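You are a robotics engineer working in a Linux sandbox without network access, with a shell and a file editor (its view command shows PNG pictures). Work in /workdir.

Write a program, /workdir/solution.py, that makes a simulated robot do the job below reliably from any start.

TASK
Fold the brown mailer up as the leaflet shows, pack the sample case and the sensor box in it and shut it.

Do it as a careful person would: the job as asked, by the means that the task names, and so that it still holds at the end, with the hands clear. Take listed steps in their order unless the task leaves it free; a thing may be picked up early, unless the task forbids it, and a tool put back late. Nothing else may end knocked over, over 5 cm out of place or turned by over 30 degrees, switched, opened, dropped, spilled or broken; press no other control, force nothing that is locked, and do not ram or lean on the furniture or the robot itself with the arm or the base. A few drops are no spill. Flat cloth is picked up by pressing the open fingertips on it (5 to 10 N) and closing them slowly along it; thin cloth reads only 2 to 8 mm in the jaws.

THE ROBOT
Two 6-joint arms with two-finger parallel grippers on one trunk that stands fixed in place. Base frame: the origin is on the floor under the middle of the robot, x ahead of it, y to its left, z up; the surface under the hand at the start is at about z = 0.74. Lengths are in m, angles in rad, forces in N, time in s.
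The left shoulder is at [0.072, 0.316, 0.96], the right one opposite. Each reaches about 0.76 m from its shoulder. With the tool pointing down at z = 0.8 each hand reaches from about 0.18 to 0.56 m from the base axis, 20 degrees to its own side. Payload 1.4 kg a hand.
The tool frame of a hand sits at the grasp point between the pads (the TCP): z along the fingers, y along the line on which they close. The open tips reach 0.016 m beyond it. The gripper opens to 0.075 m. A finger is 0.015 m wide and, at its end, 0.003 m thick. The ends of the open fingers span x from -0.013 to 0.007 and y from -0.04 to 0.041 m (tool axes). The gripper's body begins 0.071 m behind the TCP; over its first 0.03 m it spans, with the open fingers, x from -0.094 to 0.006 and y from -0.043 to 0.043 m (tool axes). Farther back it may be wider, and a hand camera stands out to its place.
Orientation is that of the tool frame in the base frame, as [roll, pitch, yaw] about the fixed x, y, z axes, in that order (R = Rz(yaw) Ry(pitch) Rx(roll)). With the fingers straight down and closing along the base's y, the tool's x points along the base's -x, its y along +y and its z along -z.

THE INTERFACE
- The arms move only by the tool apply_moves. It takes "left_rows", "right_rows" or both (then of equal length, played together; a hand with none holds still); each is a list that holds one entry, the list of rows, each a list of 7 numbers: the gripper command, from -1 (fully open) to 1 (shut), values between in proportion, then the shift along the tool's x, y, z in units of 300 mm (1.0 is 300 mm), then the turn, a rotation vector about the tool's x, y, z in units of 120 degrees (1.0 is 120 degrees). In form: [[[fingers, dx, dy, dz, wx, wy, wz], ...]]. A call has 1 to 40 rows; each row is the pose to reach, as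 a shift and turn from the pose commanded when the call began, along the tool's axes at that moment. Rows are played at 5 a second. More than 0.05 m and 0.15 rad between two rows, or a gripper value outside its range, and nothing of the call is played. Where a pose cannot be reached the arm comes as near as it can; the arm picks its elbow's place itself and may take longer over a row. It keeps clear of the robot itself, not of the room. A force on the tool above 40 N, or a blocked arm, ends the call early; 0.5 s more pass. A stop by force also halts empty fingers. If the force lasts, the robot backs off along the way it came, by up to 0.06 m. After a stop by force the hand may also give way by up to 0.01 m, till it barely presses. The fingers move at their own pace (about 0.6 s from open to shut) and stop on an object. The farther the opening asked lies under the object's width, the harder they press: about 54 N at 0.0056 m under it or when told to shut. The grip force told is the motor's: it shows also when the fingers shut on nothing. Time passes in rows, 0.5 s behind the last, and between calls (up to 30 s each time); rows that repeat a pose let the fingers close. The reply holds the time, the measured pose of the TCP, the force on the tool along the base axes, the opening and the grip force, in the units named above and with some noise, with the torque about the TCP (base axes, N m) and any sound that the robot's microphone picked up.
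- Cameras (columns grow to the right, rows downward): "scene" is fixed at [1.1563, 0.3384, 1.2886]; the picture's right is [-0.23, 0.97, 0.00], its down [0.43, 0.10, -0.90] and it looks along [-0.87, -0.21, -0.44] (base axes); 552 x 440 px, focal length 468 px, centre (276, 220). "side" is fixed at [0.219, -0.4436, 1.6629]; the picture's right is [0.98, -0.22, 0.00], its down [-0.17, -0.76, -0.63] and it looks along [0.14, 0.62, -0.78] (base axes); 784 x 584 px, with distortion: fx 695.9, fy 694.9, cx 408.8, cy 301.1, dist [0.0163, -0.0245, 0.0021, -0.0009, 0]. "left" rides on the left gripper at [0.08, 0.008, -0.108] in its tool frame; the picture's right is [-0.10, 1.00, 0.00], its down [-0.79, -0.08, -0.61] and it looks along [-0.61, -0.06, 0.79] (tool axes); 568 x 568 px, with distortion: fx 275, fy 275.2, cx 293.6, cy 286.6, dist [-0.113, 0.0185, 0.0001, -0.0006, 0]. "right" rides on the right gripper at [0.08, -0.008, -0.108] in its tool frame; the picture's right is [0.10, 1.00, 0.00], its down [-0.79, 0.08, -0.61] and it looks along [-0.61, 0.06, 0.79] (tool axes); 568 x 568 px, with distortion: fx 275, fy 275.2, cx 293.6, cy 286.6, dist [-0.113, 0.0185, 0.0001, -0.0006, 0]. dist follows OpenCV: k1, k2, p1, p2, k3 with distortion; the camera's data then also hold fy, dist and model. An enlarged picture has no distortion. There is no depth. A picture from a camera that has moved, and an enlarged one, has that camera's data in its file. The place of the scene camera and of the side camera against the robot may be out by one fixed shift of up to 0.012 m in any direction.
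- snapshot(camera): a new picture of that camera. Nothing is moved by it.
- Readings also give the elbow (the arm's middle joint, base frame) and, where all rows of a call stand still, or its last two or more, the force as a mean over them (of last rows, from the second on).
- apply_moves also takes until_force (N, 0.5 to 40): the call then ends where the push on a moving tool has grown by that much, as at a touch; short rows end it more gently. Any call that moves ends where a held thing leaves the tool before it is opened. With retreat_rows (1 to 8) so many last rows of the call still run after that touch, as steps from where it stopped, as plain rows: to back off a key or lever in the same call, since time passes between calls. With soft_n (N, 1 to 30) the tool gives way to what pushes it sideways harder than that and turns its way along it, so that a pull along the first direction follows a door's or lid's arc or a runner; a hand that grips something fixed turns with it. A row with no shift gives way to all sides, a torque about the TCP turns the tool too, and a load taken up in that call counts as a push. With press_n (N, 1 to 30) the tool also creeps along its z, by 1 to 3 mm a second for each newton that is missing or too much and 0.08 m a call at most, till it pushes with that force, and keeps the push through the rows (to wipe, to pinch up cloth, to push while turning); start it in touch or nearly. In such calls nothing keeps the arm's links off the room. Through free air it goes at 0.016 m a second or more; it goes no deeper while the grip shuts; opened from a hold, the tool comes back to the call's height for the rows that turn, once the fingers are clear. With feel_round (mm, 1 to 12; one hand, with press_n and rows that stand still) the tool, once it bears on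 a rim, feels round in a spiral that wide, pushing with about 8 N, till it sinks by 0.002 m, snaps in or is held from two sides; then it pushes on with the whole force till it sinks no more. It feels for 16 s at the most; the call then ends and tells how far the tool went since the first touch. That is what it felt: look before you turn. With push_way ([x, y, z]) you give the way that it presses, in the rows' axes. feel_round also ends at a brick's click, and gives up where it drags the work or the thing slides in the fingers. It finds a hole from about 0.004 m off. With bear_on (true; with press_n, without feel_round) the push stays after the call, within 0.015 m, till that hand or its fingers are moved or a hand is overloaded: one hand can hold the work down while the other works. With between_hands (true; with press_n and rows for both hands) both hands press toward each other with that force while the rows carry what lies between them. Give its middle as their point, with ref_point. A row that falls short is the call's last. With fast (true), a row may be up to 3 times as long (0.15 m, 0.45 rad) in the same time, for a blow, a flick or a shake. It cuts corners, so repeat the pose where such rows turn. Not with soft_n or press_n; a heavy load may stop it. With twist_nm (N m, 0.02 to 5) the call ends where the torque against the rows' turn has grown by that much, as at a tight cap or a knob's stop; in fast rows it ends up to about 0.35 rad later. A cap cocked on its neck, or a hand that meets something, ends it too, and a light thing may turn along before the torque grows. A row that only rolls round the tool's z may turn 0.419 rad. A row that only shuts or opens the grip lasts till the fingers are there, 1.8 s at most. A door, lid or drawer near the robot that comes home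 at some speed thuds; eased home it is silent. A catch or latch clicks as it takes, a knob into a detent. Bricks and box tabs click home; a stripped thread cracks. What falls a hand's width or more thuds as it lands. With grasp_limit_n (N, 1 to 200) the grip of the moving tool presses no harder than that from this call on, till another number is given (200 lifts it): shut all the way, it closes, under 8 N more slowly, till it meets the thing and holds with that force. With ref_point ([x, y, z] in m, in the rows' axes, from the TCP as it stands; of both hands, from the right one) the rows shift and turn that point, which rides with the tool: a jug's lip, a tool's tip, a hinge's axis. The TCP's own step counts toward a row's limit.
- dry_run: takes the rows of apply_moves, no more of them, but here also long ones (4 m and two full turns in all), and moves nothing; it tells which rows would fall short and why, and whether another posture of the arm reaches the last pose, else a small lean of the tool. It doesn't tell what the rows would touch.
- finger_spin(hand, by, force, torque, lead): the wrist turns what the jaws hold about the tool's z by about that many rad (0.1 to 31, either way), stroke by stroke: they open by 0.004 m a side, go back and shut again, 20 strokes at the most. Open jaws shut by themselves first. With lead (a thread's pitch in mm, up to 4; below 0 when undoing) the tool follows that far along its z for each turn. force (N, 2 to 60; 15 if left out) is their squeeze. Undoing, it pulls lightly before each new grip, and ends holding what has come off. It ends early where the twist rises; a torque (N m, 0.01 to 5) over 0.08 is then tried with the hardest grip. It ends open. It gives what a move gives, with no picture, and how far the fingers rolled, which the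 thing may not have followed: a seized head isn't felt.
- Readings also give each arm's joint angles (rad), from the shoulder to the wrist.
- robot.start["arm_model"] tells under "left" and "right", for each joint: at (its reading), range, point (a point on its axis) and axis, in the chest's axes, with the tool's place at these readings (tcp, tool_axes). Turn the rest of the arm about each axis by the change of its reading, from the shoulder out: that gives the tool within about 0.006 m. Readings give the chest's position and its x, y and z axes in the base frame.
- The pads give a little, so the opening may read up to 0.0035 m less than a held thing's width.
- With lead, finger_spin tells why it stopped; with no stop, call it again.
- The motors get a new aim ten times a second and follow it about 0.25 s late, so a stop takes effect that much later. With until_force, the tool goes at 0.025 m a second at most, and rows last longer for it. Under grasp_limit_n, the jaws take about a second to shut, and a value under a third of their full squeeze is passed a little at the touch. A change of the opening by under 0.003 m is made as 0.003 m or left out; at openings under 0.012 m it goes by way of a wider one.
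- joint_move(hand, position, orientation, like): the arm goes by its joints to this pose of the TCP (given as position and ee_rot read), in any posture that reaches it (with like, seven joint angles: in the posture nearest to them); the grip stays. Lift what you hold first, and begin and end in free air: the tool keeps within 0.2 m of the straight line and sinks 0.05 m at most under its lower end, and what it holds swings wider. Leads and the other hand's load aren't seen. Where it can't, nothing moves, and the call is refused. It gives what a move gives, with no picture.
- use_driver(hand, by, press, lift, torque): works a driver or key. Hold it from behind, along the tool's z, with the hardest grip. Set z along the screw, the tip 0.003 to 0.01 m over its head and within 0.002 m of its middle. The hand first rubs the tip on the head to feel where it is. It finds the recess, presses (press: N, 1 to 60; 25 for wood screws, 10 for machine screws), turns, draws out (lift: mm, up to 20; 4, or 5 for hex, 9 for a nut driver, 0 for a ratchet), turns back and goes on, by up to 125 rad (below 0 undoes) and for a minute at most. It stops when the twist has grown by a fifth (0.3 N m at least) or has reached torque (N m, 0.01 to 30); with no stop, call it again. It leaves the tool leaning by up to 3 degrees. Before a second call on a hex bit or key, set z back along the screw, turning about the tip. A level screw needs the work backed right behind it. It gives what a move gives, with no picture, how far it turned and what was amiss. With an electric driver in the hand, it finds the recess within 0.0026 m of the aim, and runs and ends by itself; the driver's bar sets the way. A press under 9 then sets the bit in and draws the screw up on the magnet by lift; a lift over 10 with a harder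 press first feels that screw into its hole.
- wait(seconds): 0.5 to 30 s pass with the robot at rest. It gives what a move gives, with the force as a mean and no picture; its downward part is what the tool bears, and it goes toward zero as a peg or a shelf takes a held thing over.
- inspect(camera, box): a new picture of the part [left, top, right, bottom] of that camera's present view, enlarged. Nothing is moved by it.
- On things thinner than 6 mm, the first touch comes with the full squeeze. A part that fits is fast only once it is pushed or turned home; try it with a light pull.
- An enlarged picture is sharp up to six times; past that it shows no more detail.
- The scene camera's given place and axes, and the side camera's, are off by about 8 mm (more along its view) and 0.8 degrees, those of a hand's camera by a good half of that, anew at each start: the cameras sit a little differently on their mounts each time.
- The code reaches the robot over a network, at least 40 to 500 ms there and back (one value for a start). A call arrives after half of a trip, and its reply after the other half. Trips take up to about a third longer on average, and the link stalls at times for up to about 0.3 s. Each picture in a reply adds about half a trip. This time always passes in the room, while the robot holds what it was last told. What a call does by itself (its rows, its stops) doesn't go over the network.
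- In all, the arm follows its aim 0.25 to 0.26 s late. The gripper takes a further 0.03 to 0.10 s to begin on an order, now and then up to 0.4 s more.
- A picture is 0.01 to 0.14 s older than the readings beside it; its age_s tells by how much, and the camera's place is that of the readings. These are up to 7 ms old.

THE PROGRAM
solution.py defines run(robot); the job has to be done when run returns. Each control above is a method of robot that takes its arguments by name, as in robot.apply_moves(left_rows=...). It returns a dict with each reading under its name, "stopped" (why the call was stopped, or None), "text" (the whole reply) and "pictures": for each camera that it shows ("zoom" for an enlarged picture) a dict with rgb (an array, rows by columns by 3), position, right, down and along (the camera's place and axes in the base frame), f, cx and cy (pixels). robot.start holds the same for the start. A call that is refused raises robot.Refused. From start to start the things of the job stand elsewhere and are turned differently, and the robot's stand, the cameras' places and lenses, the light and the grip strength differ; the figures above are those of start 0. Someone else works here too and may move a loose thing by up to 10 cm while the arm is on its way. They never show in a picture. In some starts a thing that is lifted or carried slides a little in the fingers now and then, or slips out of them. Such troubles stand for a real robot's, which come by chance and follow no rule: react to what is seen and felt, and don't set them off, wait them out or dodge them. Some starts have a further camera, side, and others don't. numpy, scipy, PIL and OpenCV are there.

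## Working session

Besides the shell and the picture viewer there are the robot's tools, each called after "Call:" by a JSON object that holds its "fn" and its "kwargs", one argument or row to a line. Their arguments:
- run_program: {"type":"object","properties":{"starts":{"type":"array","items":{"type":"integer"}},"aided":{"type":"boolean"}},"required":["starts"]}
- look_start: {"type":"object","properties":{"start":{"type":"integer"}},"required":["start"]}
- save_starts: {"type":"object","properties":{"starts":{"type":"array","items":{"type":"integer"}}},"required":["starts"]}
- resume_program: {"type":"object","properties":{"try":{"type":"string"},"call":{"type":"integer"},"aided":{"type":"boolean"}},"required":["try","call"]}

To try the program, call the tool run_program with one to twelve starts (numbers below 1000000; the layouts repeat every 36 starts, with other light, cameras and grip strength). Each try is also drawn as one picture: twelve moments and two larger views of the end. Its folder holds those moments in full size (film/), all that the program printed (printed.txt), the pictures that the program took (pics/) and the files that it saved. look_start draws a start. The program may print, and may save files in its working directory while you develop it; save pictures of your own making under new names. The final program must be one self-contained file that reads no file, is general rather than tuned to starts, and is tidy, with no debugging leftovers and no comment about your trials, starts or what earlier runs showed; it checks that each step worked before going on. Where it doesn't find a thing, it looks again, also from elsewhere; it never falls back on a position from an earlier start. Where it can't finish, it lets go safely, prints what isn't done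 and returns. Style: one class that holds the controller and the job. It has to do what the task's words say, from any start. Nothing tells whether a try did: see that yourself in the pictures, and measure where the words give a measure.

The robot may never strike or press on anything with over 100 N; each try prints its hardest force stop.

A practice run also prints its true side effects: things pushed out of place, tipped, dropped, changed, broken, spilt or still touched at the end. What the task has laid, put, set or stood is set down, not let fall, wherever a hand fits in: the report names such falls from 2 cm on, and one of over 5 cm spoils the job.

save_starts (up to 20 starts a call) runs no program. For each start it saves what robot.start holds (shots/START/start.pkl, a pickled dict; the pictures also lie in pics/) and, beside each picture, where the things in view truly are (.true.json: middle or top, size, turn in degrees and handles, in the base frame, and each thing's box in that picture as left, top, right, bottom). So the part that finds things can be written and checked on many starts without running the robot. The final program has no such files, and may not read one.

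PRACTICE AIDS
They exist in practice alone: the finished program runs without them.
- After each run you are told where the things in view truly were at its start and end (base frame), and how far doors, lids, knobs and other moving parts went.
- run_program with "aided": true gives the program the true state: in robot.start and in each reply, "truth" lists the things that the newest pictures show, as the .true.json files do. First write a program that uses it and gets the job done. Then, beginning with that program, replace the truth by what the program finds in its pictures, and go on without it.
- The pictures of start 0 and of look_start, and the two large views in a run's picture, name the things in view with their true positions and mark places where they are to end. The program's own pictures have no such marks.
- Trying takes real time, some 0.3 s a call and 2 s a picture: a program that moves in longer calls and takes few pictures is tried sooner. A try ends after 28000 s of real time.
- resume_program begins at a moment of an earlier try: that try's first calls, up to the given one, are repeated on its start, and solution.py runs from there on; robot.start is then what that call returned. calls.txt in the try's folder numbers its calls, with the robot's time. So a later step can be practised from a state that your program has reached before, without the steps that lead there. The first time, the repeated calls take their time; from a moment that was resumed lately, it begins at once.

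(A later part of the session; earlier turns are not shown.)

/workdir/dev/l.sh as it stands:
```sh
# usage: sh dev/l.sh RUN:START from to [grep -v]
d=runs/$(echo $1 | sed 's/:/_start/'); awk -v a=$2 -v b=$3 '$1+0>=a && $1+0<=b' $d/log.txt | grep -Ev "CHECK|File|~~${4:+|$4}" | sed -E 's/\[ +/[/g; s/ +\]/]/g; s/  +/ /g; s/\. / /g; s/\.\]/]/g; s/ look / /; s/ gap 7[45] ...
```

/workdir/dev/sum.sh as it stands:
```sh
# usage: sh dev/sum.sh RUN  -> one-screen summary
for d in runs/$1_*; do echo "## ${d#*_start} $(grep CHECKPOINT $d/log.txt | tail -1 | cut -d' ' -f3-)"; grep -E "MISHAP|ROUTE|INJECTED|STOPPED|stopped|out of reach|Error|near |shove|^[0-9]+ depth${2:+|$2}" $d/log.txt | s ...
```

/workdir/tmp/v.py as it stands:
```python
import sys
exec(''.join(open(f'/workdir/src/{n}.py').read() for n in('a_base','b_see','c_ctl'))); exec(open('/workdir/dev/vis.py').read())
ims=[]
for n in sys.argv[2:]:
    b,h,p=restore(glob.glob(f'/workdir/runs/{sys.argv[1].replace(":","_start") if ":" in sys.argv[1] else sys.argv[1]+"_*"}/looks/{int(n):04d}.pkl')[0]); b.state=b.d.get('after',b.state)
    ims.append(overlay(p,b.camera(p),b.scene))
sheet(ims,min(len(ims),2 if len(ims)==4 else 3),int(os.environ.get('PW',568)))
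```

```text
truly, at the end (base frame, m): brown mailer middle [0.41, 0.001, 0.741], turned -89.0 degrees; sample case middle [0.395, 0.001, 0.752], turned 92.0 degrees; brown mailer inside top [0.414, 0.001, 0.743], turned -89.0 degrees; sensor box middle [0.45, -0.002, 0.753], turned -89.0 degrees; brown mailer left lid wing middle [0.448, 0.113, 0.871], turned to 54.5 degrees (shut 90.0, open 0.0); brown mailer right lid wing middle [0.454, -0.109, 0.871], turned to 53.7 degrees (shut 90.0, open 0.0); brown mailer left wall top middle [0.408, 0.106, 0.806], turned to 93.0 degrees (shut 90.0, open 0.0); brown mailer right wall top middle [0.413, -0.104, 0.806], turned to 93.0 degrees (shut 90.0, open 0.0); brown mailer left outer wall middle [0.408, 0.109, 0.774], turned to 89.6 degrees (shut 90.0, open 0.0); brown mailer left front ear middle [0.371, 0.105, 0.773], turned to 89.6 degrees (shut 90.0, open 0.0); brown mailer right outer wall middle [0.413, -0.107, 0.774], turned to 89.6 degrees (shut 90.0, open 0.0); brown mailer right front ear middle [0.376, -0.105, 0.773], turned to 89.6 degrees (shut 90.0, open 0.0); brown mailer left inner wall middle [0.408, 0.102, 0.774], turned to 86.4 degrees (shut 90.0, open 0.0); brown mailer right inner wall middle [0.413, -0.1, 0.774], turned to 86.3 degrees (shut 90.0, open 0.0); brown mailer left back ear middle [0.444, 0.107, 0.772], turned to 89.6 degrees (shut 90.0, open 0.0); brown mailer right back ear middle [0.449, -0.103, 0.772], turned to 89.6 degrees (shut 90.0, open 0.0)
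truly, parts that move: brown mailer tuck flap turns from 90 (shut) to 0 (open) degrees: -0 at the start, -0 to 126.4 on the way, 72.2 at the end; brown mailer right lid wing turns from 90 (shut) to 0 (open) degrees: 0 at the start, 0 to 95 on the way, 53.7 at the end; brown mailer lid turns from 90 (shut) to 0 (open) degrees: 0 at the start, -18.9 to 60.4 on the way, 2.9 at the end; brown mailer right back ear turns from 90 (shut) to 0 (open) degrees: 0 at the start, 0 to 131.9 on the way, 89.6 at the end; brown mailer back wall turns from 90 (shut) to 0 (open) degrees: -0 at the start, -0.2 to 92 on the way, 91.2 at the end; brown mailer left lid wing turns from 90 (shut) to 0 (open) degrees: 0 at the start, 0 to 93.2 on the way, 54.5 at the end; brown mailer left back ear turns from 90 (shut) to 0 (open) degrees: 0 at the start, 0 to 130.6 on the way, 89.6 at the end; brown mailer right outer wall turns from 90 (shut) to 0 (open) degrees: 0 at the start, 0 to 110.2 on the way, 89.6 at the end
Trying again to crease the blank: injected.
Trying again to fold the mailer up: injected.
Trying again to pack the things: injected.
Trying again to shut the lid: injected.
Trying again to shut the lid: the fingers missed the card.
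Trying again to shut the lid: the flap does not bend in.
Stopped: the mailer is not where it was. Still to do: shut the lid.

start 212: the program ran to its end; ended at 1188 s after 520 calls; force stops 0; side effects: none; picture: runs/142_start212/film.png
truly, at the start (base frame, m): brown mailer middle [0.498, -0.007, 0.741], turned 46.0 degrees; sample case middle [0.541, 0.42, 0.749], turned -74.0 degrees; brown mailer inside top [0.495, -0.004, 0.743], turned 46.0 degrees; sensor box middle [0.429, -0.358, 0.75], turned -149.0 degrees; brown mailer lid middle [0.356, 0.13, 0.741], turned to 0.0 degrees (shut 90.0, open 0.0); brown mailer left inner wall middle [0.35, -0.16, 0.741], turned to 0.0 degrees (shut 90.0, open 0.0); brown mailer left wall top middle [0.375, -0.134, 0.741], turned to 0.0 degrees (shut 90.0, open 0.0); brown mailer tuck flap middle [0.289, 0.195, 0.741], turned to -0.0 degrees (shut 90.0, open 0.0); brown mailer left back ear middle [0.334, -0.036, 0.741], turned to 0.0 degrees (shut 90.0, open 0.0); brown mailer left outer wall middle [0.4, -0.108, 0.741], turned to 0.0 degrees (shut 90.0, open 0.0); brown mailer right lid wing middle [0.439, 0.218, 0.741], turned to 0.0 degrees (shut 90.0, open 0.0); brown mailer back wall middle [0.426, 0.062, 0.741], turned to -0.0 degrees (shut 90.0, open 0.0); brown mailer left lid wing middle [0.271, 0.043, 0.741], turned to 0.0 degrees (shut 90.0, open 0.0); brown mailer right back ear middle [0.521, 0.158, 0.741], turned to 0.0 degrees (shut 90.0, open 0.0); brown mailer left front ear middle [0.474, -0.172, 0.741], turned to -0.0 degrees (shut 90.0, open 0.0); brown mailer right outer wall middle [0.595, 0.095, 0.741], turned to 0.0 degrees (shut 90.0, open 0.0)
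truly, at the end (base frame, m): brown mailer middle [0.4, -0.005, 0.741], turned -88.0 degrees; sample case middle [0.385, 0.004, 0.752], turned 92.0 degrees; brown mailer inside top [0.404, -0.005, 0.743], turned -88.0 degrees; sensor box middle [0.437, 0.003, 0.753], turned -88.0 degrees; brown mailer right wall top middle [0.403, -0.11, 0.806], turned to 93.1 degrees (shut 90.0, open 0.0); brown mailer left wall top middle [0.397, 0.1, 0.806], turned to 92.8 degrees (shut 90.0, open 0.0); brown mailer right outer wall middle [0.403, -0.114, 0.774], turned to 89.6 degrees (shut 90.0, open 0.0); brown mailer right front ear middle [0.366, -0.111, 0.773], turned to 89.6 degrees (shut 90.0, open 0.0); brown mailer right lid wing middle [0.403, -0.103, 0.78], turned to 89.1 degrees (shut 90.0, open 0.0); brown mailer right inner wall middle [0.403, -0.107, 0.774], turned to 86.3 degrees (shut 90.0, open 0.0); brown mailer right back ear middle [0.439, -0.109, 0.772], turned to 89.6 degrees (shut 90.0, open 0.0); brown mailer left outer wall middle [0.397, 0.103, 0.774], turned to 89.6 degrees (shut 90.0, open 0.0); brown mailer left front ear middle [0.361, 0.099, 0.773], turned to 89.6 degrees (shut 90.0, open 0.0); brown mailer left lid wing middle [0.397, 0.092, 0.78], turned to 89.1 degrees (shut 90.0, open 0.0); brown mailer left inner wall middle [0.398, 0.096, 0.774], turned to 86.5 degrees (shut 90.0, open 0.0); brown mailer left back ear middle [0.433, 0.101, 0.772], turned to 89.6 degrees (shut 90.0, open 0.0)
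truly, parts that move: brown mailer lid turns from 90 (shut) to 0 (open) degrees: 0 at the start, -1.4 to 90.9 on the way, 90.9 at the end; brown mailer left inner wall turns from 90 (shut) to 0 (open) degrees: 0 at the start, 0 to 107.6 on the way, 86.5 at the end; brown mailer left wall top turns from 90 (shut) to 0 (open) degrees: 0 at the start, 0 to 99 on the way, 92.8 at the end; brown mailer tuck flap turns from 90 (shut) to 0 (open) degrees: -0 at the start, -0 to 125.2 on the way, 88.7 at the end; brown mailer left back ear turns from 90 (shut) to 0 (open) degrees: 0 at the start, 0 to 128.5 on the way, 89.6 at the end; brown mailer left outer wall turns from 90 (shut) to 0 (open) degrees: 0 at the start, 0 to 109.9 on the way, 89.6 at the end; brown mailer right lid wing turns from 90 (shut) to 0 (open) degrees: 0 at the start, 0 to 92.6 on the way, 89.1 at the end; brown mailer back wall turns from 90 (shut) to 0 (open) degrees: -0 at the start, -0 to 92 on the way, 91.2 at the end
Trying again to crease the blank: injected.
Trying again to fold the mailer up: injected.
Trying again to pack the things: injected.
Trying again to shut the lid: injected.
The mailer is folded, packed and shut.
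```

```bash
cd /workdir; H=12 W=130 sh dev/sum.sh 142 | grep -v " depth "
```

```text
## 180 work t 1247.5 real 1665 cpu 204
57 INJECTED [crease_blank, place_blank, crease, pry]
59 STOPPED False True [0.1 -0.6 -2.2] [-1.7 -8.7 0.5]
59 MISHAP injected [crease_blank, place_blank, f, crease, pry, go, move, play]
174 INJECTED [fold_tray, crease_wall, retire, travel]
176 STOPPED False False [-69.4 53.4 -74.5] [-2.2 0.3 5.5]
176 MISHAP injected [fold_tray, crease_wall, retire, travel, go, move, play]
343 sample case near [377.5 422.6 134.4] 0.81
350 INJECTED [pack, stow, lay, settle]
352 STOPPED False True [3.1 2. -1.3] [-1.4 -0.4 -3.8]
352 MISHAP injected [pack, stow, lay, settle, go, move, play]
448 INJECTED [shut, lower_lid]
## 181 work t 1358.1 real 1793 cpu 176
108 INJECTED [crease_blank, crease, travel]
110 STOPPED False True [-5.6 -4.5 15.6] [1.5 -1.3 2.1]
110 MISHAP injected [crease_blank, f, crease, travel, go, move, play]
252 INJECTED [fold_tray, stand_walls, travel]
254 STOPPED False False [-0.2 -0.1 9. ] [17.6 12.1 -16.3]
254 MISHAP injected [fold_tray, f, stand_walls, travel, go, move, play]
387 INJECTED [pack, stow, lay, carry]
389 STOPPED False True [1.1 0.3 -1.2] [0.9 0. 4.6]
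389 MISHAP injected [pack, stow, lay, carry, go, move, play]
## 183 work t 1472.5 real 1864 cpu 236
112 INJECTED [crease_blank, crease]
114 STOPPED False False [64.9 0.4 3.6] [2.4 -3.5 3.4]
114 MISHAP injected [crease_blank, f, crease, go, move, play]
224 INJECTED [fold_tray, crease, pry]
226 STOPPED False True [-3. -0.6 3.6] [-2.6 -3.7 -3.3]
226 MISHAP injected [fold_tray, f, crease, pry, go, move, play]
379 INJECTED [pack, stow, nudge, settle]
381 STOPPED False True [-0.1 1.4 -1.2] [4.1 4.1 0.6]
381 MISHAP injected [pack, stow, nudge, settle, go, move, play]
383 ROUTE lacks left 21.5
384 ROUTE lacks left 20.77
## 184 work t 912.6 real 1421 cpu 321
112 INJECTED [crease_blank, ease_off]
114 STOPPED False False [1.6 -0.7 -28.5] [-1.5 3.2 2.1]
114 MISHAP injected [crease_blank, ease_off, go, move, play]
230 INJECTED [fold_tray, stand_walls, crank, face, travel]
232 STOPPED False False [-36.5 -43.8 58.5] [5.7 6.6 9.2]
232 MISHAP injected [fold_tray, f, stand_walls, crank, face, travel, go, move, play]
264 MISHAP the back wall is out of reach [fold_tray, crease_wall, crank, crease_wall, crank]
302 MISHAP cannot find the mailer [find_mailer]
340 MISHAP cannot find the mailer [find_mailer]
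## 188 work t 1610.1 real 2142 cpu 243
93 INJECTED [crease_blank, place_blank, release]
95 STOPPED False True [-0.1 -1.3 1.4] [4. -0.4 0.4]
95 MISHAP injected [crease_blank, place_blank, release, go, move, play]
300 INJECTED [fold_tray, stand_walls]
302 STOPPED False False [-14.6 -11.7 -22.3] [0.8 6.5 10.4]
302 MISHAP injected [fold_tray, f, stand_walls, go, move, play]
447 INJECTED [pack, retire, travel]
449 STOPPED False False [-89.5 -12.8 -30.8] [-0.4 2.2 3.7]
449 MISHAP injected [pack, retire, travel, go, move, play]
577 INJECTED [shut, tuck, ease_off, press]
579 STOPPED False True [3.3 8. -4. ] [-1.3 0.1 -0.2]
## 190 work t 1333.0 real 1861 cpu 204
116 INJECTED [crease_blank, crease, pry, press]
118 STOPPED False True [-2.7 -0.2 1.9] [-2.7 -0.2 2. ]
118 MISHAP injected [crease_blank, f, crease, pry, press, go, move, play]
282 INJECTED [fold_tray, stand_walls]
284 STOPPED False False [-20.6 32. -32.9] [9.8 3.2 11.5]
284 MISHAP injected [fold_tray, f, stand_walls, go, move, play]
419 INJECTED [pack, stow, lay, carry]
421 STOPPED False False [-0.2 -1.7 -1.9] [-116.8 -15.6 57.6]
421 MISHAP injected [pack, stow, lay, carry, go, move, play]
454 > stopped in row 5 (left hand): the held thing left the tool; the commanded pose is now the measured one
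476 MISHAP the sample case slipped out [pack, stow, lay, lift, carry]
## 195 work t 1126.9 real 1524 cpu 155
53 INJECTED [crease_blank, place_blank, crease, travel]
55 STOPPED False True [-3.4 -6.2 -2.2] [2. -2.2 2.7]
55 MISHAP injected [crease_blank, place_blank, f, crease, travel, go, move, play]
292 INJECTED [fold_tray, latch, roll_side]
294 STOPPED False False [-1.8 -1.2 7.1] [0. -7.8 47.9]
294 MISHAP injected [fold_tray, f, latch, roll_side, go, move, play]
367 INJECTED [pack, stow, nudge]
369 STOPPED False False [2.8 1.4 0.5] [-4.9 10. -45.6]
369 MISHAP injected [pack, stow, nudge, go, move, play]
## 200 work t 1138.8 real 1585 cpu 165
87 INJECTED [crease_blank, crease, approach, travel]
89 STOPPED False False [49.9 -55.2 68.1] [-3.1 -1.2 -1.2]
89 MISHAP injected [crease_blank, f, crease, approach, travel, go, move, play]
293 INJECTED [fold_tray, latch, unseat]
295 STOPPED False False [-2.5 0. 7.9] [31.9 6.8 -36.5]
295 MISHAP injected [fold_tray, f, latch, unseat, go, move, play]
331 INJECTED [pack, stow, lay, check_tray, travel]
333 STOPPED False True [0.7 -1.9 1.8] [12.5 7.8 2. ]
333 MISHAP injected [pack, stow, lay, check_tray, travel, go, move, play]
426 INJECTED [shut, tuck, back_up]
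428 STOPPED False True [-0.7 0.7 0.5] [-2.1 7.3 -1.8]
## 203 work t 1576.8 real 2236 cpu 298
47 shove [358.9 313.3 154.2]
52 shoved l err [2.6 -4.1 0.4] gap 0.0 box[323. 247. 170.]
59 shove [323.9 245. 169.5]
64 shoved l err [-0.8 -14.4 1.5] gap 0.0 box[308. 152. -179.]
74 INJECTED [crease_blank, place_blank, crease, bear_down, travel]
76 STOPPED False True [4.2 -2.6 -0.3] [2.4 0.9 -3.6]
76 MISHAP injected [crease_blank, place_blank, f, crease, bear_down, travel, go, move, play]
274 INJECTED [fold_tray, stand_walls, crank, haul]
276 STOPPED False False [4.7 29. 10.6] [3.2 3.1 8.6]
276 MISHAP injected [fold_tray, f, stand_walls, crank, haul, move, play]
385 > stopped in row 5 (left hand): the force on the tool passed its limit at 40 N (the readings are from after the stop); the com
## 204 work t 1317.4 real 1746 cpu 205
78 INJECTED [crease_blank, place_blank, take]
80 STOPPED False False [5.9 -3.2 24.7] [0.5 -1. -2.3]
80 MISHAP injected [crease_blank, place_blank, take, go, move, play]
212 INJECTED [fold_tray, crease, ease_off]
214 STOPPED False False [0.6 -1.3 -0.5] [1.6 -2.6 -33. ]
214 MISHAP injected [fold_tray, f, crease, ease_off, go, move, play]
359 INJECTED [pack, stow, lay]
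361 STOPPED False False [1.3 2. -3.4] [2. 18.9 -55.5]
361 MISHAP injected [pack, stow, lay, go, move, play]
364 ROUTE lacks left 6.14
460 MISHAP the flap does not bend in [shut, f, tuck]
## 207 work t 1421.5 real 1865 cpu 224
87 INJECTED [crease_blank, place_blank, crease, approach, travel]
89 STOPPED False False [-0.4 0.4 -1.2] [-44.6 -95.8 89.8]
89 MISHAP injected [crease_blank, place_blank, f, crease, approach, travel, go, move, play]
201 INJECTED [fold_tray, crease_wall, retire, travel]
203 STOPPED False False [-89.7 -10.8 -71.6] [0.1 0.7 -0.5]
203 MISHAP injected [fold_tray, crease_wall, retire, travel, go, move, play]
366 INJECTED [pack, stow, lay, settle]
368 STOPPED False True [2.2 0.8 -1.4] [-2.3 -0.7 -5.9]
368 MISHAP injected [pack, stow, lay, settle, go, move, play]
487 INJECTED [shut, tuck, settle]
489 STOPPED False True [1.1 -1.8 1. ] [-0.1 0.3 -0.6]
## 212 work t 1187.2 real 1674 cpu 179
87 INJECTED [crease_blank, crease, pry]
89 STOPPED False True [6.1 -4.5 -13.9] [0.7 -2.7 1.8]
89 MISHAP injected [crease_blank, f, crease, pry, go, move, play]
169 INJECTED [fold_tray, crease_wall]
171 STOPPED False True [-0.1 8.6 1.5] [-1.4 -1.2 1.6]
171 MISHAP injected [fold_tray, crease_wall, go, move, play]
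332 INJECTED [pack, stow, lay, pick, travel]
334 STOPPED False False [-0.1 -1.3 -1.9] [210.3 -71.7 109.5]
334 MISHAP injected [pack, stow, lay, pick, travel, go, move, play]
385 sensor box near [502.8 -359. -147.7] 0.7
434 INJECTED [shut, lower_lid]
```

```bash
cd /workdir && sed -n '1,/def work/p' src/g_shut.py
```

```text
    # ------------------------------------------------------------ the lid

    def crease_flap(self):
        """Pinch the flap and bend it forward."""
        def pinch(angle, gap=0, back=0):
            angles = {**TRAY, 'lid': self.value('lid'), 'flap': angle}
            return self.pinching('flap', angles, (45, 299), (-0.5, -0.87), (1, 0), gap, back)

        for item in ITEMS:
            self.forget(item)
        start = self.value('flap')
        self.retire(LEFT)
        self.face(RIGHT, pinch(start, 56, 50))
        self.take(RIGHT, pinch(start, 56), pinch(start))
        self.go(RIGHT, *[self.shifted(pinch(start + (84 - start) * k), 25 * k * Y) for k in np.arange(1, 9) / 8],
                push=-4 * Z, step=8)
        self.peek(RIGHT,'top')
        bent = self.lag(RIGHT)[2] < 15
        self.state[SCENE][:3] = flat(self.box @ pose(p=15 * Y))
        self.doubt('mailer', NUDGED * 2)
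        self.release(RIGHT, pinch(46), 40, 50)
        self.expect({'flap': 44 * bent}, 5)
        self.doubt('lid', 4)
        self.sight(RIGHT, {}, {'flap': 20}, {'flap': 0})
        if self.value('flap') < 30:
            raise RuntimeError('the flap does not stay bent')

    def by_wing(self, s, angle, lid, gap=0, back=0):
        """The waypoint for a hand that pinches a wing from its tip, its camera toward the lid's hinge."""
        way = np.array([-s, -1]) * polar(37 + max(0, lid - 31))
        angles = {**TRAY, 'lid': lid, ('wing', s): angle}
        return self.pinching(('wing', s), angles, (144 * s, 215.4), way, (0, -1), gap, back)

    def fold_wings(self):
        """Pinch both wings, fold them forward and lower the lid till they are between the side walls."""
        def now(gap=0, back=0):
            return {s: self.by_wing(s, self.value(('wing', s)), self.value('lid'), gap, back) for s in SIDES}

        self.approach(now(50, 45))
        self.doubt('mailer', NUDGED / 2)
        for s in SIDES:
            self.sight(s)
        self.move({s: [waypoint] for s, waypoint in now(50).items()}, step=12, hold=0)
        self.move({s: [waypoint] for s, waypoint in now().items()}, hold=4)
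        for s in SIDES:
            self.rep(s,'pinch')
            self.check_pinch(s)
        stops = {s: np.linspace((self.value(('wing', s)), self.value('lid')), (94, 0), 10)[1:] for s in SIDES}
        self.haul({s: [self.by_wing(s, *stop) for stop in stops[s]] for s in SIDES}, self.toward(self.lid_x, 9), step=8)
        self.peek(RIGHT,'folded')
        self.move({s: [self.by_wing(s, 94, lid) for lid in range(7, 36, 7)] for s in SIDES},
                  dict.fromkeys(SIDES, -2 * Z), step=6)
        self.peek(RIGHT,'lowered')
        self.go(RIGHT, self.by_wing(RIGHT, 91, 35, 14), hold=4, push=NO_PUSH)
        self.go(RIGHT, self.by_wing(RIGHT, 89, 32, 14, 36))
        self.expect({'lid': 31, **dict.fromkeys(WINGS, 90)}, 4)
        self.doubt('flap', 4)

    def on_flap(self, lid, flap, radius, tilt, off=0, x=-10, gap=0):
        """The waypoint with the right hand's nearer fingertip on the outside of the flap."""
        T, R = folded('flap', {**TRAY, 'lid': lid, 'flap': flap}), lean(X, 32, -tilt)
        return self.at(carried(T, (x, 261.3 + radius, -off)), R, gap, TIP + 4 * X - np.sign(R[1, 1]) * gap / 2 * Y)

    def on_lid(self, lid, radius, tilt, x, gap):
        """The waypoint with the right hand's farther fingertip on the outside of the lid."""
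        T, R = folded('lid', {**TRAY, 'lid': lid}), lean(X, 32, -tilt)
        return self.at(carried(T, (x, 131.4 + radius, 0)), R, gap, TIP + 4 * X + np.sign(R[1, 1]) * (gap / 2 + 2) * Y)

    def lower_lid(self):
        """The right hand takes the lid over from the left and bends it down so far that it keeps the wings in."""
        def finger(lid, off=0):
            return self.on_flap(lid, self.value('flap') + 5, 15, 10, off)

        self.go(RIGHT, self.by(RIGHT, (50, 0, 70), 0))
        self.travel(RIGHT, self.shifted(finger(self.value('lid'), 35), 75 * X))
        self.sight(RIGHT)
        lid = self.value('lid')
        self.go(RIGHT, finger(lid, 25), finger(lid, 10), hold=0)
        self.go(RIGHT, finger(lid + 1), step=4, push=-4 * Z, hold=2)
        self.peek(RIGHT,'on')
        self.go(LEFT, self.by_wing(LEFT, 92, lid, 16), hold=4, push=NO_PUSH)
        self.go(LEFT, self.by_wing(LEFT, 90, lid - 3, 16, 36), hold=0)
        self.go(LEFT, self.by(LEFT, (-70, 0, 15)))
        self.go(RIGHT, *map(finger, np.linspace(lid, 62, 6)[1:]), step=6, push=-2 * Z)
        self.peek(RIGHT,'down')
        self.go(RIGHT, self.by(RIGHT, 50 * Z), self.by(RIGHT, (75, 0, 60)), push=NO_PUSH)
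        self.expect({'lid': 36, 'flap': 43}, 4)
        self.doubt('mailer', NUDGED)
        self.sight(RIGHT)

    def back_up(self):
        """Stand the left hand's fingers on the table against the back wall, so that the box cannot slide away."""
        R = lean(TOWARD_ROBOT, -40)
        self.travel(LEFT, self.at((-180, 0, 120), R, 0))
        self.go(LEFT, self.at((-145, 95, 45), R, 0), self.at((-48, 92, 15), R, 0), step=14, hold=0)
        self.go(LEFT, self.at((-48, 82, 6), R, 0), self.at((-48, 73, 5), R, 0), step=4)
        self.settle(LEFT, (0, 1, 0))
        self.press(LEFT, -14 * Z)
        self.rep(LEFT,'backed')
        self.doubt('mailer', NUDGED)

    def tuck(self):
        """Straddle the flap's crease; one finger bends the flap in behind the front wall, the other lowers the lid."""
        def finger(lid, flap, radius=42, off=0):
            tilt = np.degrees(np.arcsin((radius * polar(flap)[1] + 3) / 54)) + lid - 90
            return self.on_flap(lid, flap, radius, max(8, tilt), off, -58, 52)

        self.back_up()
        self.sight(RIGHT)
        lid, flap = self.value('lid'), self.value('flap')
        self.travel(RIGHT, finger(lid, flap, off=25))
        self.go(RIGHT, finger(lid, flap, off=3), step=8)
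        self.go(RIGHT, finger(lid + 4, 70), finger(lid + 6, 95), push=(0, 2.5, -1), step=4, hold=0)
        self.go(RIGHT, finger(lid + 10, 118), finger(52, 124), push=(0, 3.5, -2), step=4, hold=2)
        self.settle(RIGHT, (0, 1, 1))
        self.peek(RIGHT,'bent')
        if np.linalg.norm(self.lag(RIGHT)[1:]) > 12:
            raise RuntimeError('the flap does not bend in')
        self.go(RIGHT, finger(60, 124), finger(67, 121), finger(73, 118, 38), push=(0, 2.5, -5), step=4, hold=2)
        self.settle(RIGHT, (0, 1, 1))
        self.peek(RIGHT,'in')
        self.go(RIGHT, self.on_lid(74, 78, 10, -58, 64), self.on_lid(78, 80, 0, -58, OPEN), push=-4 * Z, step=5)
        self.go(RIGHT, self.on_lid(90, 80, 0, -58, OPEN), push=-12 * Z, step=4, hold=3)
        self.peek(RIGHT,'pressed')
        self.lid_down = self.lag(RIGHT)[2] < 1
        self.ease_off(RIGHT)
        self.ease_off(LEFT, 5)
        self.go(LEFT, self.by(LEFT, (-20, 20, 10)), self.by(LEFT, (-90, 30, 60)))
        self.expect({'lid': 90, 'flap': 90}, 3)

    def press_lid(self):
        """Press home a lid whose flap is in."""
        lid = self.value('lid')
        self.travel(RIGHT, self.shifted(self.on_lid(lid, 105, 0, 0, 0), 30 * Z))
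        self.go(RIGHT, *[self.on_lid(angle, 105, 0, 0, 0) for angle in (lid, 90)],
                push=-16 * Z, late=True, step=5, hold=4)
        self.peek(RIGHT,'pressed')
        self.lid_down = self.lag(RIGHT)[2] < 2
        self.ease_off(RIGHT)
        self.expect({'lid': 90, 'flap': 90}, 3)

    def shut(self):
        """Fold the wings and the flap, tuck them in, and see that the lid stays down."""
        if self.value('lid') < 65 or self.value('flap') < 80:
            self.place_tray(self.tray_x + 15 if min(map(self.value, WINGS)) < 75 else self.lid_x - 5)
            if self.value('flap') < 30:
                self.crease_flap()
            if min(map(self.value, WINGS)) < 75:
                self.fold_wings()
                self.lower_lid()
            self.tuck()
        else:
            self.press_lid()
        for s in SIDES:
            self.retire(s)
        self.doubt('mailer', NUDGED)
        for s in SIDES:
            self.sight(s, {}, {'lid': 80, 'flap': 92}, {'lid': 70, 'flap': 35}, {'lid': 50, 'flap': 55})
        if not self.lid_down or self.value('lid') < 86 or self.value('flap') < 80:
            raise RuntimeError('the lid is not shut')

    # ------------------------------------------------------------ the job

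    def work(self):
```

```bash
cd /workdir && n=$(grep "== crease_flap" runs/142_start204/log.txt | head -1 | cut -d' ' -f1) && W=150 sh dev/l.sh 142:204 $((n-8)) 500
```

```text
414 drawn l err [-0.5 -3.8 0.7] gap 0.0
417 l 0.79 d[1.4 0 0.2] box[372.8 -8.7 -92.6] e[2.8 1.3 -0.6] sampl[354 -18.7 -90.1](0.8)e[2 0.3 -0.1] senso[408.1 -20.6 -91.4](0.9)e[4.1 1.4 -0.4]
417 case [-50.4 -49] [72 12.2]
417 case [-50.4 -49] [72 12.2]
417 == crease_flap
417 VIA left [29, 25, 31, 9, 12, 0]
420 r 0.88 d[1.4 0.3 0.1] box[372.6 -7.5 -92.5] e[2.6 2.5 -0.5] flap=-0(1.0)
422 pinch r err [0.3 -0.8 -4.1] gap 2.2
423 top r err [-1 -1.7 -3.9] gap 2.2 flap:91
427 r 0.88 d[2.2 4.9 0.3] box[381 -5.9 -91] e[1 2.1 0] flap=46(0.8)
427 == fold_wings
430 r 0.83 d[0.1 0.4 -0.1] box[381.5 -5.5 -91.3] e[1.5 2.5 -0.3]
431 l 0.88 d[-1.1 0.8 -0.1] box[381.1 -6.3 -91.3] e[1.1 1.7 -0.3]
433 pinch r err [0.8 0.2 -0.2] gap 2.0 box[380 -8 -91]
433 pinch l err [1 -0 -1.6] gap 2.0
433 TIGHT ['right', 'left'] {'arms': 7}
434 folded r err [1.8 -0.2 -1] gap 2.0 box[410 -1 -90] rw:94 lw:94
434 TIGHT ['right', 'left'] {'body': 8}
435 lowered r err [0.8 0.7 2.3] gap 2.2 rw:93 lw:93
435 TIGHT ['right'] {'limit': 9}
436 TIGHT ['right'] {'limit': 9}
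437 == lower_lid
440 r 0.74 d[4.3 1.5 0.3] box[408.8 4.3 -90.3] e[-0.2 4.3 -0.3] lid=32(0.8) rw=88!84(0.5) lw=90!93(-)
442 on r err [1.4 4 1.2] gap 0.0 flap:64 rw:84 lw:93
442 TIGHT ['left'] {'limit': 9}
444 TIGHT ['left'] {'limit': 9}
446 down r err [1.6 1.5 3] gap 0.0 lid:61 flap:52
448 r 0.65 d[-2.2 -1.4 0.1] box[410.1 2.2 -90.2] e[1.1 2.2 -0.2] lid=38(0.8) flap=1!45(0.7)
448 == tuck
452 backed l err [-1 1.3 -3.2] gap 0.0 box[408 0 -89] flap:45
453 r 0.66 d[-0.5 -0.5 0.1] box[410.5 2 -90] e[2.5 2 -1] flap=1!45(0.5)
456 TIGHT ['right'] {'arms': 9}
457 TIGHT ['right'] {'arms': 9}
460 bent r err [4 -17.3 0.8] gap 52.1 lid:72 flap:46
460 MISHAP the flap does not bend in ['shut', 'f', 'tuck']
464 VIA right [25, 17, 22, 12, 20, 15, 25, 12]
464 ROUTE lacks right 12.2
465 VIA right [16, 7, 11, 8, 7, 7, 16, 7]
465 ROUTE lacks right 6.62
484 l 0.86 d[0.4 -0.3 0.1] box[406.5 1.2 -88.2] e[0.5 1.2 -0.2] lid=56(0.8) flap=45(0.7)
484 r 0.84 d[-0.5 -0.6 0.1] box[406.8 0.8 -88.1] e[0.8 0.8 -0.1]
484 r 0.79 d[-0 0.4 0.1] box[406.5 0.8 -88.2] e[0.5 0.8 -0.2]
484 == tuck
488 backed l err [-1 1.1 -3.1] gap 0.0 box[405 0 -87]
489 r 0.85 d[-0.2 0.2 0.1] box[406.6 0.6 -88.2] e[1.6 0.6 -1.2]
495 TIGHT ['right'] {'arms': 8}
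496 bent r err [-0.2 -20.1 -1.4] gap 52.6 lid:62 flap:94
496 MISHAP the flap does not bend in ['shut', 'f', 'tuck']
496 TIGHT ['right'] {'arms': 4}
```

```bash
cd /workdir && PW=500 python3 tmp/v.py 142:204 448 453; for s in 183 188 207; do echo "#### $s"; n=$(grep "INJECTED.*shut" runs/142_start$s/log.txt | head -1 | cut -d' ' -f1); W=175 sh dev/l.sh 142:$s $((n-2)) $((n+62)) "TIGHT|VIA|STOPPED"; done
```

```text
#### 183
457 == lower_lid
458 INJECTED ['shut', 'lower_lid', 'travel']
460 MISHAP injected ['shut', 'f', 'lower_lid', 'travel', 'go', 'move', 'play']
464 ROUTE lacks left 8.8
465 ROUTE lacks left 8.8
485 l 0.91 d[-0.8 0.7 0.1] box[406.7 3.3 -90.3] e[-1.3 0.3 0.7] lid=16!13(-) flap=46(0.9) rw=54!51(0.9) lw=57(0.7)
485 r 0.92 d[0.5 0.6 0.1] box[406.4 3.7 -90.3] e[-1.6 0.7 0.7]
485 l 0.87 d[0.4 -0.3 0.2] box[406.7 4 -90.3] e[-1.3 1 0.7] lid=16!13(-) rw=55!51(0.9)
485 == fold_wings
488 r 0.94 d[1.1 -0.9 -0.1] box[407.8 4.9 -90.5] e[-0.2 1.9 0.5] flap=42(1.0) lw=58!55(1.0)
489 l 0.87 d[-1.7 -2.1 -0.4] box[408.5 3.7 -90.5] e[0.5 0.7 0.5] lw=55(0.8)
491 pinch r err [0.3 -1.4 -5.3] gap 2.0
491 pinch l err [-3 -1.1 -5.1] gap 2.0
492 folded r err [1.4 -1.5 -5.8] gap 2.0 box[410 0 -90] lid:-0 rw:94 lw:94
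493 lowered r err [1 -0 -1.1] gap 2.0 box[407 0 -90] rw:93 lw:94
495 == lower_lid
498 r 0.79 d[3.4 5.6 0.3] box[404.9 3.5 -90.6] e[-2.1 3.5 -0.6] lid=31(0.9) flap=45(0.8) rw=83(0.6) lw=90!93(-)
500 on r err [2.3 -0.9 0.2] gap 0.0 flap:63 lw:93
504 down r err [2.4 -1.2 2.1] gap 0.0 lid:59 flap:57 rw:88
506 r 0.67 d[-0.8 -1.3 0.2] box[405.4 3.5 -89.7] e[-1.6 2.5 0.3] lid=37(0.9) flap=56!45(0.4) rw=84!87(0.3)
506 == tuck
511 backed l err [-4.3 0.4 -1.8] gap 0.0 flap:45 rw:87
512 r 0.68 d[-0.8 1 0.2] box[403.6 3.7 -88.9] e[-2.4 3.7 1.1] flap=54!45(0.6) rw=84!87(0.4)
519 bent r err [1.1 0.8 -0.4] gap 52.1 lid:52 flap:124 rw:88
#### 188
575 in r err [-1.3 6.6 1.1] gap 51.0 lid:70 flap:128 rw:89
577 pressed r err [3.8 9.5 -4.1] box[403 -4 -89] lid:91 flap:89 rw:89
577 INJECTED ['shut', 'tuck', 'ease_off', 'press']
579 MISHAP injected ['shut', 'f', 'tuck', 'ease_off', 'press', 'go', 'move', 'play']
603 l 0.69 d[-1.7 -0.3 0.2] box[402.1 -6.6 -89.1] e[-0.9 -2.6 -0.1] lid=25(0.7) flap=24(0.3) rw=87(0.0) lw=81!89(0.7)
603 r 0.57 d[1.4 -0.3 0.1] box[402.2 -5.3 -89] e[-0.8 -1.3 -0] lid=24!91(0.6) flap=21(0.3) rw=83!89(0.7) lw=81!89(0.0)
603 l 0.72 d[0.4 -0 0.2] box[402.2 -5 -89] e[-0.8 -1 -0] lid=25!91(0.7) flap=24(0.3) rw=83!89(0.0) lw=80!89(0.7)
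603 == crease_flap
606 r 0.64 d[3.6 -0.2 0.5] box[402.3 -1.4 -88.9] e[-0.7 2.6 0.1] lid=37!91(0.5) flap=17!89(0.3) rw=84!89(0.6)
608 pinch r err [0.1 -2.3 -4.6] gap 0.0 lid:91 flap:89 rw:89 lw:89
608 MISHAP the fingers missed the card ['shut', 'f', 'crease_flap', 'take', 'check_pinch']
630 l 0.70 d[-1.1 -1.2 0.1] box[402.9 -5.8 -89] e[-0.1 -1.8 -0] lid=25(0.6) flap=-0(0.4) rw=0!89(-) lw=30!89(0.6)
630 r 0.56 d[1 0.6 0.1] box[402.4 -4.8 -89] e[-0.6 -0.8 -0] lid=24!91(0.6) rw=0!89(0.8) lw=30!89(0.0)
630 l 0.83 d[0.4 1 0.2] box[401.6 -4.4 -89] e[-1.4 -0.4 0] lid=25!91(0.9) rw=0!89(-) lw=29!89(0.6)
630 == crease_flap
633 r 0.68 d[2.4 -0.7 0] box[402.1 -2 -88.9] e[-0.9 2 0.1] lid=23!91(0.9) flap=-0!89(0.4) rw=0!89(0.8)
635 pinch r err [-0.8 -2.7 -4.9] gap 0.0 lid:91 flap:89 rw:89 lw:89
635 MISHAP the fingers missed the card ['shut', 'f', 'crease_flap', 'take', 'check_pinch']
#### 207
487 INJECTED ['shut', 'tuck', 'settle']
489 MISHAP injected ['shut', 'f', 'tuck', 'settle', 'go', 'move', 'play']
513 l 0.96 d[-0.4 -1 0.1] box[406 -1.8 -87.6] e[-1 0.2 -0.6] lid=37(1.0) flap=72(0.9) rw=14!86(1.0) lw=87(0.8)
513 r 0.85 d[-0.1 -0.3 0.1] box[406.2 -1.9 -87.6] e[-0.8 0.1 -0.6] rw=16!86(0.2)
513 l 0.87 d[0.5 1.2 -0] box[405.3 -1.5 -87.5] e[-1.7 0.5 -0.5] rw=18!86(-)
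513 == fold_wings
514 ROUTE lacks left 13.91
517 r 0.80 d[0.1 -0.2 -0.5] box[405.1 -1.5 -87.4] e[-1.9 0.5 -0.4] rw=16!86(0.6)
518 l 0.72 d[0.8 1 -0.5] box[404.4 -1 -87.4] e[-2.6 1 -0.4] rw=13!86(0.3)
520 pinch r err [1.5 0.4 -3.6] gap 0.0 box[408 -1 -86] rw:86
520 MISHAP the fingers missed the card ['shut', 'f', 'fold_wings', 'check_pinch']
524 > left hand out of reach, approached as far as the arm can: row 3 (row 3: the arm would meet the robot's body; short by 0.006 m and 0.0 rad)
527 ANEW left [-2.3 4.3 -2.4]
546 l 0.92 d[-0.1 0.6 0] box[404.6 -1.4 -86.8] e[-3.4 0.6 -0.8] rw=90!86(-)
546 r 0.95 d[-0 -1.6 0.1] box[405.9 -1.4 -86.7] e[-2.1 0.6 -0.7] rw=90!86(0.6)
546 l 0.87 d[0.1 0.2 0] box[405.7 -1.3 -86.8] e[-2.3 0.7 -0.8] rw=90!86(-)
546 == tuck
```

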